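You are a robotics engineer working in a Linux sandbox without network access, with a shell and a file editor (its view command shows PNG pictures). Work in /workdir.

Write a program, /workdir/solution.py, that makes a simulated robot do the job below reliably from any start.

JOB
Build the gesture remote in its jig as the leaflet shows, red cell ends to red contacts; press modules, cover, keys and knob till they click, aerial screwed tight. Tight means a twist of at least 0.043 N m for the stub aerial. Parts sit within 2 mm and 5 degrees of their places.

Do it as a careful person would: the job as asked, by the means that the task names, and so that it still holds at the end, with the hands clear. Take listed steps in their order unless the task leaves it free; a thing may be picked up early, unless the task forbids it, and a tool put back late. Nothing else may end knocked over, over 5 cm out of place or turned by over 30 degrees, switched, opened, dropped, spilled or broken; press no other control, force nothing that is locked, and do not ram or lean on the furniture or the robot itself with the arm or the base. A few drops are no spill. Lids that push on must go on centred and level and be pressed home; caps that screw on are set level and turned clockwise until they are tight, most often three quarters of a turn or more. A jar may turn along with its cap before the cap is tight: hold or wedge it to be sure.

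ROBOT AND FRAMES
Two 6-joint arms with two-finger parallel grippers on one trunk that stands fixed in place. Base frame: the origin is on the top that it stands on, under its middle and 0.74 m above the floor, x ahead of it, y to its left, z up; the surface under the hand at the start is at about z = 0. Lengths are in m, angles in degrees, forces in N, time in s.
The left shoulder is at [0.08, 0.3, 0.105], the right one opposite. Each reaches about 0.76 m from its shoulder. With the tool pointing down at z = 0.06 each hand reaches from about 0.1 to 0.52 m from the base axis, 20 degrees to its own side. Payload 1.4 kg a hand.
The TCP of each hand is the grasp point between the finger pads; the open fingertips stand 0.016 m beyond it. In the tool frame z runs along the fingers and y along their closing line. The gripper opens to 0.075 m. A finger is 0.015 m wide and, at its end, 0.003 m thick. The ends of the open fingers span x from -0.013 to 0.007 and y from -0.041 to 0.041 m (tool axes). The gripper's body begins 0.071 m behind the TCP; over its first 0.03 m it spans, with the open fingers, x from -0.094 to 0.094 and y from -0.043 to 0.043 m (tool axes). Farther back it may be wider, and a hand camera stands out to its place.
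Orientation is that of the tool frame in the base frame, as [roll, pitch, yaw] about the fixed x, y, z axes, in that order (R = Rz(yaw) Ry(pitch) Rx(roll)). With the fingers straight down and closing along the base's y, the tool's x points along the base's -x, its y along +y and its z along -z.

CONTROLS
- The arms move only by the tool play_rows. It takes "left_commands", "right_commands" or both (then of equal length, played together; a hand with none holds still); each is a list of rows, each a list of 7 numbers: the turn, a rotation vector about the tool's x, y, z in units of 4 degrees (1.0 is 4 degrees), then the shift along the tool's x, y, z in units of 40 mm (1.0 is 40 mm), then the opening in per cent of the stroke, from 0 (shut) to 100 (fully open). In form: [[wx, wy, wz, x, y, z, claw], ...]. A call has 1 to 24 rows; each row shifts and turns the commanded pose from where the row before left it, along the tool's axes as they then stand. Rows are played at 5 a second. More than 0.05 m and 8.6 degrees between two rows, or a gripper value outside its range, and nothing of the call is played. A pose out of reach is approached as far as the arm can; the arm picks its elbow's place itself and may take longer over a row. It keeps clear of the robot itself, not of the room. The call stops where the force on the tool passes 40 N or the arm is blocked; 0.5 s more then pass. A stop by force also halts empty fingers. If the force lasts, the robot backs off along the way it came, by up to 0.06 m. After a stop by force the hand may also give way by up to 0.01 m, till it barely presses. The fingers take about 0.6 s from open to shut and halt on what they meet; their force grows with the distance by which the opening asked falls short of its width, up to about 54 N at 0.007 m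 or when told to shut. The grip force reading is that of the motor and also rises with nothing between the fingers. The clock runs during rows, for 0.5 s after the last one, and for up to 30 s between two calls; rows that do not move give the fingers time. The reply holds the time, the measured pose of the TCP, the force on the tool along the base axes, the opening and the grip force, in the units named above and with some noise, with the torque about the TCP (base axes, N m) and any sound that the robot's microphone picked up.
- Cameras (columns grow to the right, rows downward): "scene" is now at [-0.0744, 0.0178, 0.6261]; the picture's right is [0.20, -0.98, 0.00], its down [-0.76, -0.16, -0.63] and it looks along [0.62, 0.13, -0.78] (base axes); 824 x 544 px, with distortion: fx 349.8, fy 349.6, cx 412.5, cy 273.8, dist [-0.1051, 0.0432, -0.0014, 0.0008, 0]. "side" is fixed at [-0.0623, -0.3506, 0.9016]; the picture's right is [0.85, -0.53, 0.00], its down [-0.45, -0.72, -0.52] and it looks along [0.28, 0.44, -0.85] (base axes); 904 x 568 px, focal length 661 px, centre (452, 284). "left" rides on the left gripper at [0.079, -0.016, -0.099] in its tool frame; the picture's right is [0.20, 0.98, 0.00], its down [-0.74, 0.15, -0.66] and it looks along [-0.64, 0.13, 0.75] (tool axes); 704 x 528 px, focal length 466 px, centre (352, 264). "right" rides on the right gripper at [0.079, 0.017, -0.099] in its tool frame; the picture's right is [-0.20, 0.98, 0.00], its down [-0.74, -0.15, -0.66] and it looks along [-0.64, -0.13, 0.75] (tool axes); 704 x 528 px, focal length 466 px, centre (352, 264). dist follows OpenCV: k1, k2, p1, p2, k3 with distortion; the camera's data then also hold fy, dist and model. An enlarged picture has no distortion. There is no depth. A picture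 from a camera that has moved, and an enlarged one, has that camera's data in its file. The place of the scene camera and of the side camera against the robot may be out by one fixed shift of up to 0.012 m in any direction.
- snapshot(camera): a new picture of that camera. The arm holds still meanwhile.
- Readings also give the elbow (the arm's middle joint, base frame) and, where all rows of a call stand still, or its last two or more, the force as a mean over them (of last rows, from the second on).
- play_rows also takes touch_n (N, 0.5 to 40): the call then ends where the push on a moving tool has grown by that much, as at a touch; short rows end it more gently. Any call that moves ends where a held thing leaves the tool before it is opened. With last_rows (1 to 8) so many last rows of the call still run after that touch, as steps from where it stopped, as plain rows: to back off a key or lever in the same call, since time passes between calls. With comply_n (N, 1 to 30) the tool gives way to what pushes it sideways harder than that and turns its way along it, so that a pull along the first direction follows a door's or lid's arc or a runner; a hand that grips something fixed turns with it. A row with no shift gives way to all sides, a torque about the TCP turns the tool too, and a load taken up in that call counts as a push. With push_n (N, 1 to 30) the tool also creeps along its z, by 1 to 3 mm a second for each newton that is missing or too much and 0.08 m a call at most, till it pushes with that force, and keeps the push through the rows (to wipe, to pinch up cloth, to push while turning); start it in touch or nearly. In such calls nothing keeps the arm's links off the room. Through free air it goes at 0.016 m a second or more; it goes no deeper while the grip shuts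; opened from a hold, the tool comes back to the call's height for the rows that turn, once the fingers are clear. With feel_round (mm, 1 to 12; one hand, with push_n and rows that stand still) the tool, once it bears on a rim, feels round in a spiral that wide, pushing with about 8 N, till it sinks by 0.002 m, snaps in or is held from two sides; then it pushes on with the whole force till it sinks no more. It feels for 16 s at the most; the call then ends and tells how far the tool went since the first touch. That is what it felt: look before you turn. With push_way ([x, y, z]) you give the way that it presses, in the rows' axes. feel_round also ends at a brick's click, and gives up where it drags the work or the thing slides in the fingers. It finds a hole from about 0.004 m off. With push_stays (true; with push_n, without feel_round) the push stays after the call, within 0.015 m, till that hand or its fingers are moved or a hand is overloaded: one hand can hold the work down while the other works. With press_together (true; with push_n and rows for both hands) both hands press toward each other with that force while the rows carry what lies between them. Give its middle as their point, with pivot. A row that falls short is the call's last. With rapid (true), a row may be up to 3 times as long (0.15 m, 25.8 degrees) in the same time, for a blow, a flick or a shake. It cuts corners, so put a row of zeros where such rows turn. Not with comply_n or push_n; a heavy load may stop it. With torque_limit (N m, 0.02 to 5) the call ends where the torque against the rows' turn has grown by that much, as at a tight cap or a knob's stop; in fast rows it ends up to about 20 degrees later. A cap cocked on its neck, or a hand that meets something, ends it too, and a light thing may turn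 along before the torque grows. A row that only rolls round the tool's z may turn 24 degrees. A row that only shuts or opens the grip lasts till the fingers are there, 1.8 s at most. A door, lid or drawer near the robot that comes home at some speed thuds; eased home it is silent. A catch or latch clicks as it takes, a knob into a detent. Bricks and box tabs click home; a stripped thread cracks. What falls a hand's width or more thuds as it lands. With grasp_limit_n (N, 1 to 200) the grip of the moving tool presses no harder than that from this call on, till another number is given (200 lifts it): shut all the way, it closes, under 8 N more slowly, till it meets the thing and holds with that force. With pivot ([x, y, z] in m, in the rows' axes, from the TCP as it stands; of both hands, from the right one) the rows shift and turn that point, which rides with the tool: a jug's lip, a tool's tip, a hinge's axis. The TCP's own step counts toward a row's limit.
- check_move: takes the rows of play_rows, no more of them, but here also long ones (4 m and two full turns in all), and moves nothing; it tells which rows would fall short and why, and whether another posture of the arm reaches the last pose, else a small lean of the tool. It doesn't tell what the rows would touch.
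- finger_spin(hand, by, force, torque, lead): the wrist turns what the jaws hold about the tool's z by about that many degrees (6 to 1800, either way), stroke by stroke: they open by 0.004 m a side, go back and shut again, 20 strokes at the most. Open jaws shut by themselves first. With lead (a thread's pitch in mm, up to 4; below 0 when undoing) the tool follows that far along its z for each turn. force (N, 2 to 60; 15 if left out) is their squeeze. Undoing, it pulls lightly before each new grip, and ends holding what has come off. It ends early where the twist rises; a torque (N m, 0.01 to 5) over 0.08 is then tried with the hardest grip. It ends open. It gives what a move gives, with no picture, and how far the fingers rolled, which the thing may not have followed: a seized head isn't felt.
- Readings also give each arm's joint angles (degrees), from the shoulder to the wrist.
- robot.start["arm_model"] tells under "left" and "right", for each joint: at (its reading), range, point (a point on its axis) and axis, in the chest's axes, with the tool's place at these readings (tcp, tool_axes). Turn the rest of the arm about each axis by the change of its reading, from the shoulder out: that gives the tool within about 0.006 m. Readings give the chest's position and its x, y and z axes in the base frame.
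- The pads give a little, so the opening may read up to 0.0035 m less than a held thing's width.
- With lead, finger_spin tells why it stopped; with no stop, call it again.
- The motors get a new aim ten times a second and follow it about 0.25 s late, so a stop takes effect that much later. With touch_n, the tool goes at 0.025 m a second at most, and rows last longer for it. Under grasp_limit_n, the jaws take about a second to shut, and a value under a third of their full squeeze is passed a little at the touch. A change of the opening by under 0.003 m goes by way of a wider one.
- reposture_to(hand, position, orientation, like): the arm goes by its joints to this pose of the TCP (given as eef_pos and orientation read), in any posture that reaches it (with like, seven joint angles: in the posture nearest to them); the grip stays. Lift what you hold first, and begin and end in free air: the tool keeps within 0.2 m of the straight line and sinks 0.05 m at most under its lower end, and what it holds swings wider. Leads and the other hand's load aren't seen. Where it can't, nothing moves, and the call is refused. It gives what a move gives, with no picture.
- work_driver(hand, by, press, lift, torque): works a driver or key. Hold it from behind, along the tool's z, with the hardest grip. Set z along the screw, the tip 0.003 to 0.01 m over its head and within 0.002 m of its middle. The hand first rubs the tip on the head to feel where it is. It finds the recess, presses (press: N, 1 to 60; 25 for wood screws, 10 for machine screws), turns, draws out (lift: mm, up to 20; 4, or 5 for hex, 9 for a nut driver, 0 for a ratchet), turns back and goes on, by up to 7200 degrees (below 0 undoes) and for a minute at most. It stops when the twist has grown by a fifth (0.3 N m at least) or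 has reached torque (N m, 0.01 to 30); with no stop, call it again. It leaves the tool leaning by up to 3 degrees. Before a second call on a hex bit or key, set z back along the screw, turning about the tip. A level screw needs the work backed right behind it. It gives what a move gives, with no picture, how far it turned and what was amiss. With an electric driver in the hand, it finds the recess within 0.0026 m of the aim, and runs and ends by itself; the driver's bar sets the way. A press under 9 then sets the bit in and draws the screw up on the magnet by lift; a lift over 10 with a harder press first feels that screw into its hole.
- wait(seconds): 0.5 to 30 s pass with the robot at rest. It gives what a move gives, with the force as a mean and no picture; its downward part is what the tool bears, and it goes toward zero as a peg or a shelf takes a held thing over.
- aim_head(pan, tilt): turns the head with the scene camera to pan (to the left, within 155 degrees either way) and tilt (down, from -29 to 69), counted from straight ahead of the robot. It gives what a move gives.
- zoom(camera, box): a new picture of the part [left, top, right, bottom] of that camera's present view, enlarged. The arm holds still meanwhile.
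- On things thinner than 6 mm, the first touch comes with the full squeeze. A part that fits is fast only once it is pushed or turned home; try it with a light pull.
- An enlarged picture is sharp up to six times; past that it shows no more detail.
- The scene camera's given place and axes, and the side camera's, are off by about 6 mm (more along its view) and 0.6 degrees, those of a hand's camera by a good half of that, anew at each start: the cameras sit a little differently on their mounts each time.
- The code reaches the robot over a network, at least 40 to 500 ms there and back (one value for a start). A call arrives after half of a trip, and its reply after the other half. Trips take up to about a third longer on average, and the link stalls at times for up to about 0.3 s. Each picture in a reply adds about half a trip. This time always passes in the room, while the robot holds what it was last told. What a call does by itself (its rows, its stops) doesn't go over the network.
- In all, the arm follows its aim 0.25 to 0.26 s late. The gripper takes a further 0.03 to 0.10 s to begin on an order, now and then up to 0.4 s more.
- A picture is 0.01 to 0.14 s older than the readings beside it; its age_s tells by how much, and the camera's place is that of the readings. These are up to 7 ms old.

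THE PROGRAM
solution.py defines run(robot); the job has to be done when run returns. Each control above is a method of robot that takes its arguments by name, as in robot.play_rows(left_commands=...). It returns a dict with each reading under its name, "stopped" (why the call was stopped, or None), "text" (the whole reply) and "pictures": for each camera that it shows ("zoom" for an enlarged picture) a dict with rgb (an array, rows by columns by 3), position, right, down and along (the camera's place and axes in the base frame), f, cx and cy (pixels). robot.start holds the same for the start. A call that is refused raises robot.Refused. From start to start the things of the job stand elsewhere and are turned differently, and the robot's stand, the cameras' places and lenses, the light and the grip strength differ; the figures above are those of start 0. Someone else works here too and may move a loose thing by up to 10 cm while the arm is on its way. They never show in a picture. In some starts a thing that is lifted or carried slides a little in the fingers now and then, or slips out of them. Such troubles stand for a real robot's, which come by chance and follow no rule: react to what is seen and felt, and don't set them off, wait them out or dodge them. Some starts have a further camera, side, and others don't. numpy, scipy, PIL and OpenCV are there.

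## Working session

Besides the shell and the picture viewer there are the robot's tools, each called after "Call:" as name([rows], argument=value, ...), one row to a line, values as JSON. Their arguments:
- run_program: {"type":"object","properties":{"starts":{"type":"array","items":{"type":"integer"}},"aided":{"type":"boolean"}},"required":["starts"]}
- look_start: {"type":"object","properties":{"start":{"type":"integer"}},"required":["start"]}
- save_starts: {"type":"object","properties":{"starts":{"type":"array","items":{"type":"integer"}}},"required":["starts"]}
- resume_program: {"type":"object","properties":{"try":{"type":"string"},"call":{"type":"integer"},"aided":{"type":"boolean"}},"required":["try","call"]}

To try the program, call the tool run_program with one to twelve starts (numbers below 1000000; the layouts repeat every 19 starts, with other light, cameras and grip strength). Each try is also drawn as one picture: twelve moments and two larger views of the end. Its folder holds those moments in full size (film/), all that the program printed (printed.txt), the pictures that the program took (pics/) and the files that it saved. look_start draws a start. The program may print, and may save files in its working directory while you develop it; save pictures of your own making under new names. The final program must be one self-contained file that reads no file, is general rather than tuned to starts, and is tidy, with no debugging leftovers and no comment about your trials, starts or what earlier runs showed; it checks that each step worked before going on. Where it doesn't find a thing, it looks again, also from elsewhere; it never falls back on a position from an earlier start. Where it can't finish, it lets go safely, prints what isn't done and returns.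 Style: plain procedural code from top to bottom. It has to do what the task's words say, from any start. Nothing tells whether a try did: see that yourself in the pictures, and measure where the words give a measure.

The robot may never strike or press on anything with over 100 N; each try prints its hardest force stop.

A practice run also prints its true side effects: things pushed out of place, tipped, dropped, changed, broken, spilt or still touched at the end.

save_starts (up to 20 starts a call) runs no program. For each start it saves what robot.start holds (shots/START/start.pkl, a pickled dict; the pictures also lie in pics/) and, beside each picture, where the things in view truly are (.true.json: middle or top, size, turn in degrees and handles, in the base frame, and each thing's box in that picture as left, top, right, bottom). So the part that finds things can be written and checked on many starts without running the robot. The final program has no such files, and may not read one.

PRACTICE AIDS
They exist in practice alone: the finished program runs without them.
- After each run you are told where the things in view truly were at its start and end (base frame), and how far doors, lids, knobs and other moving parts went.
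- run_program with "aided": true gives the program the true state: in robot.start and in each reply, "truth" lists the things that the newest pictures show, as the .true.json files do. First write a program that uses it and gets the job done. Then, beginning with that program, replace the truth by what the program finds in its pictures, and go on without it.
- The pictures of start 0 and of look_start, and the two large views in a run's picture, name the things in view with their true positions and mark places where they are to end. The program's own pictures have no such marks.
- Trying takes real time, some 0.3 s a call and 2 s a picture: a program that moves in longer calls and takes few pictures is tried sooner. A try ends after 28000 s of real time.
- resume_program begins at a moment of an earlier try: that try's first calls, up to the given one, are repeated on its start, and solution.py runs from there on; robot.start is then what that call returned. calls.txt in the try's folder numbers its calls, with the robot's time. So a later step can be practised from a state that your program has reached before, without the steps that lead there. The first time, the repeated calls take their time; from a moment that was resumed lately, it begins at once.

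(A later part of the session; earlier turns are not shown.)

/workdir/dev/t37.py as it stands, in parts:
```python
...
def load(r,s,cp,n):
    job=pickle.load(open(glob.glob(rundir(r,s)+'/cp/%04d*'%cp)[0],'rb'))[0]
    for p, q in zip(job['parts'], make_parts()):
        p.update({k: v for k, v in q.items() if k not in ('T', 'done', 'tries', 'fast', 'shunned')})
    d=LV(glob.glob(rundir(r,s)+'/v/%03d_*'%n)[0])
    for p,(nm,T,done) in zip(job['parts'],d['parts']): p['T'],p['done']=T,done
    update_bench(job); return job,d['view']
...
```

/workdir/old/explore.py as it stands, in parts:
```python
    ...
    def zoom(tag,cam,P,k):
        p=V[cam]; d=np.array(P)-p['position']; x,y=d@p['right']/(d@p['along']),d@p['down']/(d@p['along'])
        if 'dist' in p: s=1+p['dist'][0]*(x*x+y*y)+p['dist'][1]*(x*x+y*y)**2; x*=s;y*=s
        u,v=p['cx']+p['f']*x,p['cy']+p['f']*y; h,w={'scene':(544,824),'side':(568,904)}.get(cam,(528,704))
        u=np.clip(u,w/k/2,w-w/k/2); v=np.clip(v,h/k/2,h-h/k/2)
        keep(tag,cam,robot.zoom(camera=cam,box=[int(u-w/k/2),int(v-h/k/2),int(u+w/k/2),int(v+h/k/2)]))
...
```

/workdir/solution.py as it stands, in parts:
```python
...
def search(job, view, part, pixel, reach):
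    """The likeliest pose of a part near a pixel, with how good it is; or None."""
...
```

```bash
cd /workdir && python - <<'E'
from PIL import Image, ImageDraw
import glob,re,os,json
import numpy as np
W,H=250,250
sheet=Image.new('RGB',(W*7,H*5))
num=lambda f:int(f.split('/')[-1].split('_')[0])
B={187:(0.35,-0.04),188:(0.35,-0.04),189:(0.35,0.06),190:(0.35,0.16),191:(0.35,0.06),192:(0.35,0.01),193:(0.30,0.06)}
def sq(im):
    w,h=im.size; return im.crop(((w-h)//2,0,(w+h)//2,h)).resize((W,H)).point(lambda v:int(255*(v/255)**0.7))
for i,s in enumerate(range(187,194)):
    d=f'runs/043_start{s}'
    fs=sorted(glob.glob(d+'/pics/*zoom.png'),key=num)
    im=sq(Image.open(fs[-2]).convert('RGB')); ImageDraw.Draw(im).text((4,4),f'{s} foot',fill='yellow'); sheet.paste(im,(i*W,0))
    full=Image.open(d+'/film/'+sorted(os.listdir(d+'/film'))[-1]).convert('RGB')
    a=np.array(full).astype(int); m=(a[...,0]>170)&(a[...,1]>60)&(a[...,1]<125)&(a[...,2]<45)
    ys,xs=np.nonzero(m); cx,cy=(np.median(xs)+35,np.median(ys)-15) if len(xs) else (200,200)
    im=full.crop((cx-80,cy-80,cx+80,cy+80)).resize((W,H),Image.LANCZOS); ImageDraw.Draw(im).text((4,4),f'{s} end',fill='yellow'); sheet.paste(im,(i*W,H))
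    sheet.paste(full.resize((W,int(W*400/640))),(i*W,2*H+40))
    hs=sorted([f for f in glob.glob(d+'/pics/*.png') if re.search('(left|right)',f)],key=num)
    g=np.array([((lambda a:(a[...,1]/a[...,0]>1.9)&(a[...,1]/a[...,2]>1.5)&(a[...,1]>25))(np.array(Image.open(f).convert('RGB').resize((176,132))).astype(float)+1)).mean() for f in hs])
    idx=np.flatnonzero(g>0.04); idx=idx[idx>12]
    for r,k in ((3,idx[0]-1),(4,idx[-1])):
        if r==3:
            for k in range(idx[0]-1,idx[0]-6,-1):
                j=json.load(open(hs[k][:-3]+'json')); p=np.array(j['position']); 
                if np.hypot(*(p[:2]-B[s]))<0.12: break
        im=Image.open(hs[k]).convert('RGB'); im=im.crop((110,0,594,484)).resize((W,H)).point(lambda v:int(255*(v/255)**0.7)); ImageDraw.Draw(im).text((4,4),f'{s} {num(hs[k])}',fill='yellow'); sheet.paste(im,(i*W,r*H))
sheet.save('/tmp/a.png')
E
cat runs/042_start*/printed.txt runs/043_start*/printed.txt | grep -v "^$" | sort | uniq -c | sort -rn; cmp solution.py /tmp/final_042.py && echo unchanged
```

```text
     19 The remote is built.
      4 Trying again: the green key was cornered.
      3 Trying again: the screen module was cornered.
      3 Trying again: the fingers did not get round the green key.
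      2 Trying again: the cell slipped from the fingers.
      1 Trying again: the yellow key was cornered.
      1 Trying again: the white key was cornered.
      1 Trying again: the white key is not where it was.
      1 Trying again: the screen module did not go in.
      1 Trying again: the red key is not where it was.
      1 Trying again: the radio module turned in the fingers.
      1 Trying again: the radio module slipped from the fingers.
      1 Trying again: the radio module is not where it was.
      1 Trying again: the knob is not where it was.
      1 Trying again: the green key is not where it was.
      1 Trying again: the fingers missed the white key.
      1 Trying again: the fingers did not get round the buzzer.
      1 Trying again: the cell was cornered.
      1 Trying again: the cell is not where it was.
      1 Trying again: the buzzer is not where it was.
      1 Trying again: the board turned in the fingers.
      1 Trying again: the board slipped from the fingers.
      1 Trying again: the blue key lies awkwardly in the fingers.
      1 Trying again: no way to grip the yellow key.
      1 Trying again: no way to grip the cell.
unchanged
```

View /tmp/a.png

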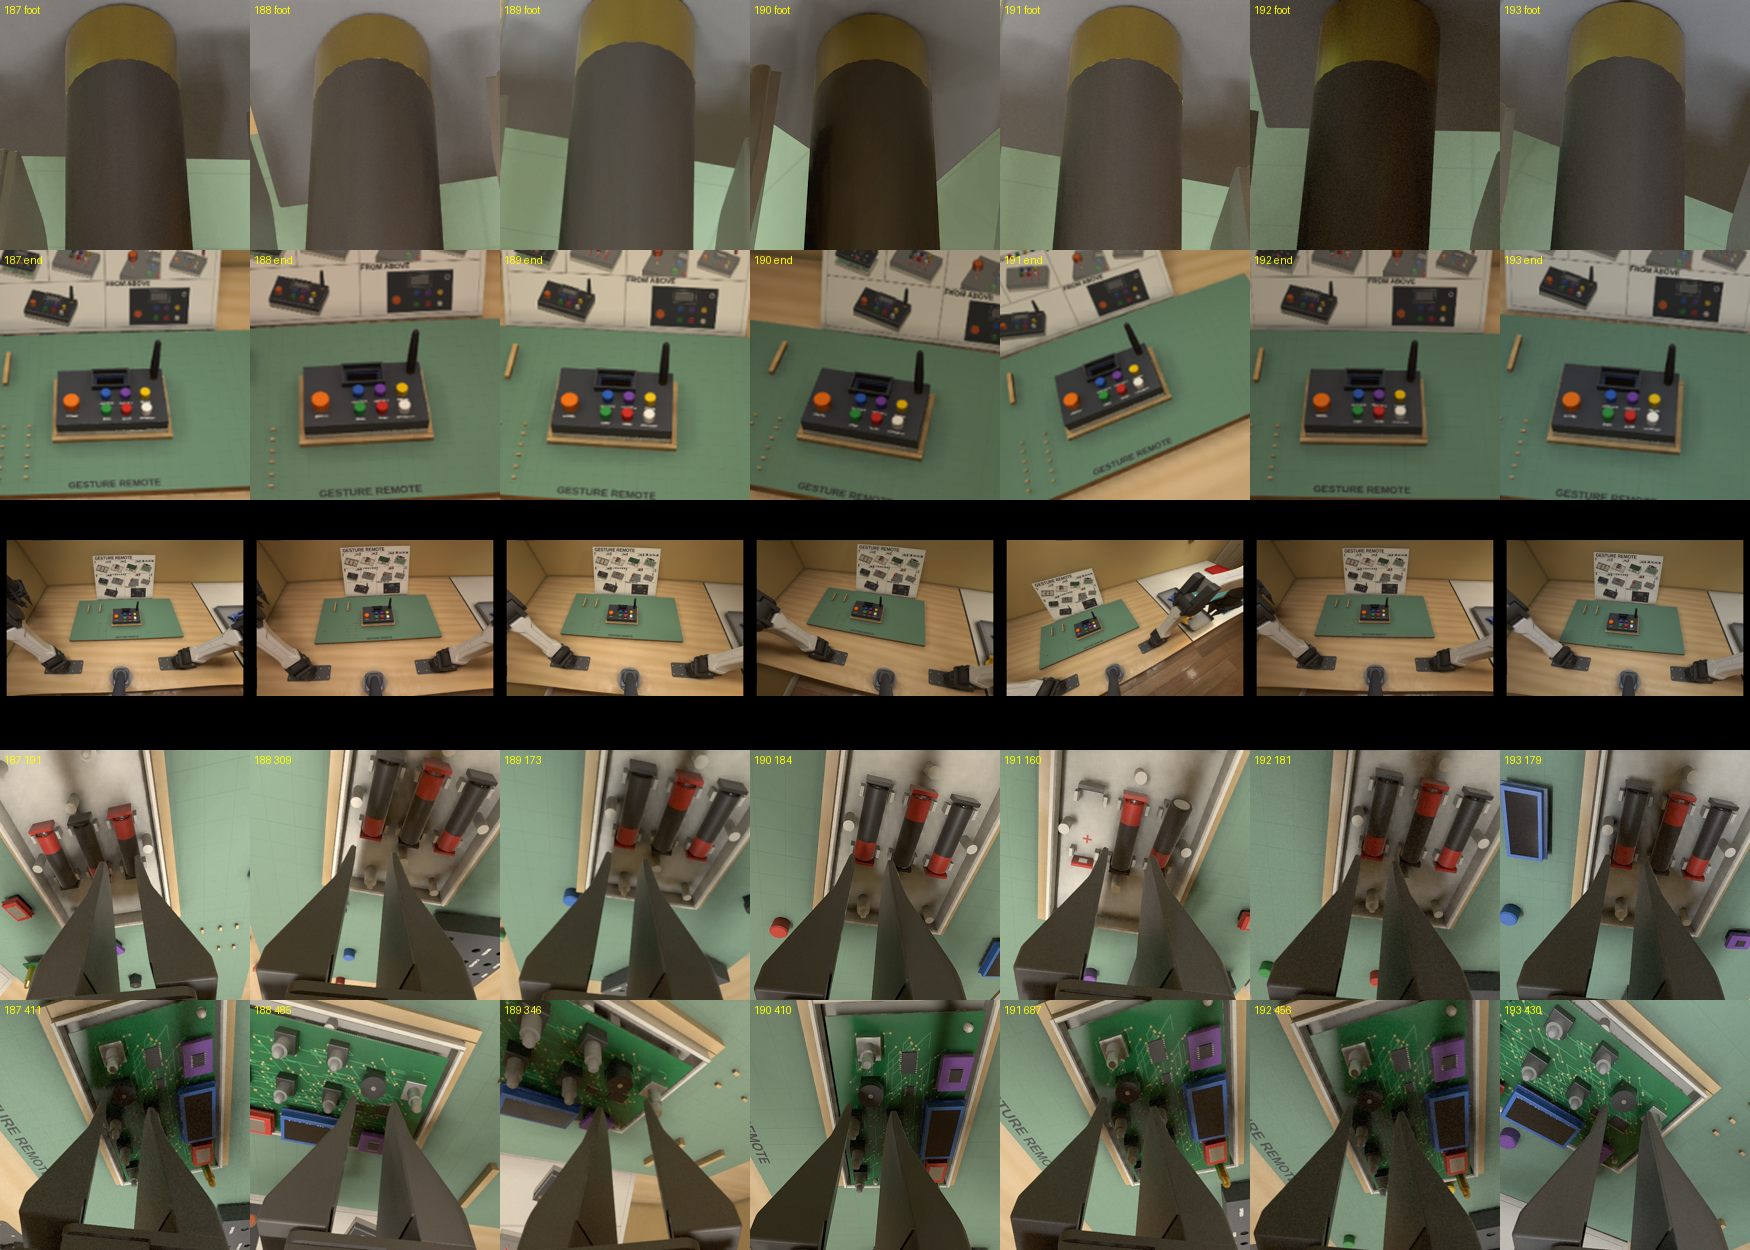

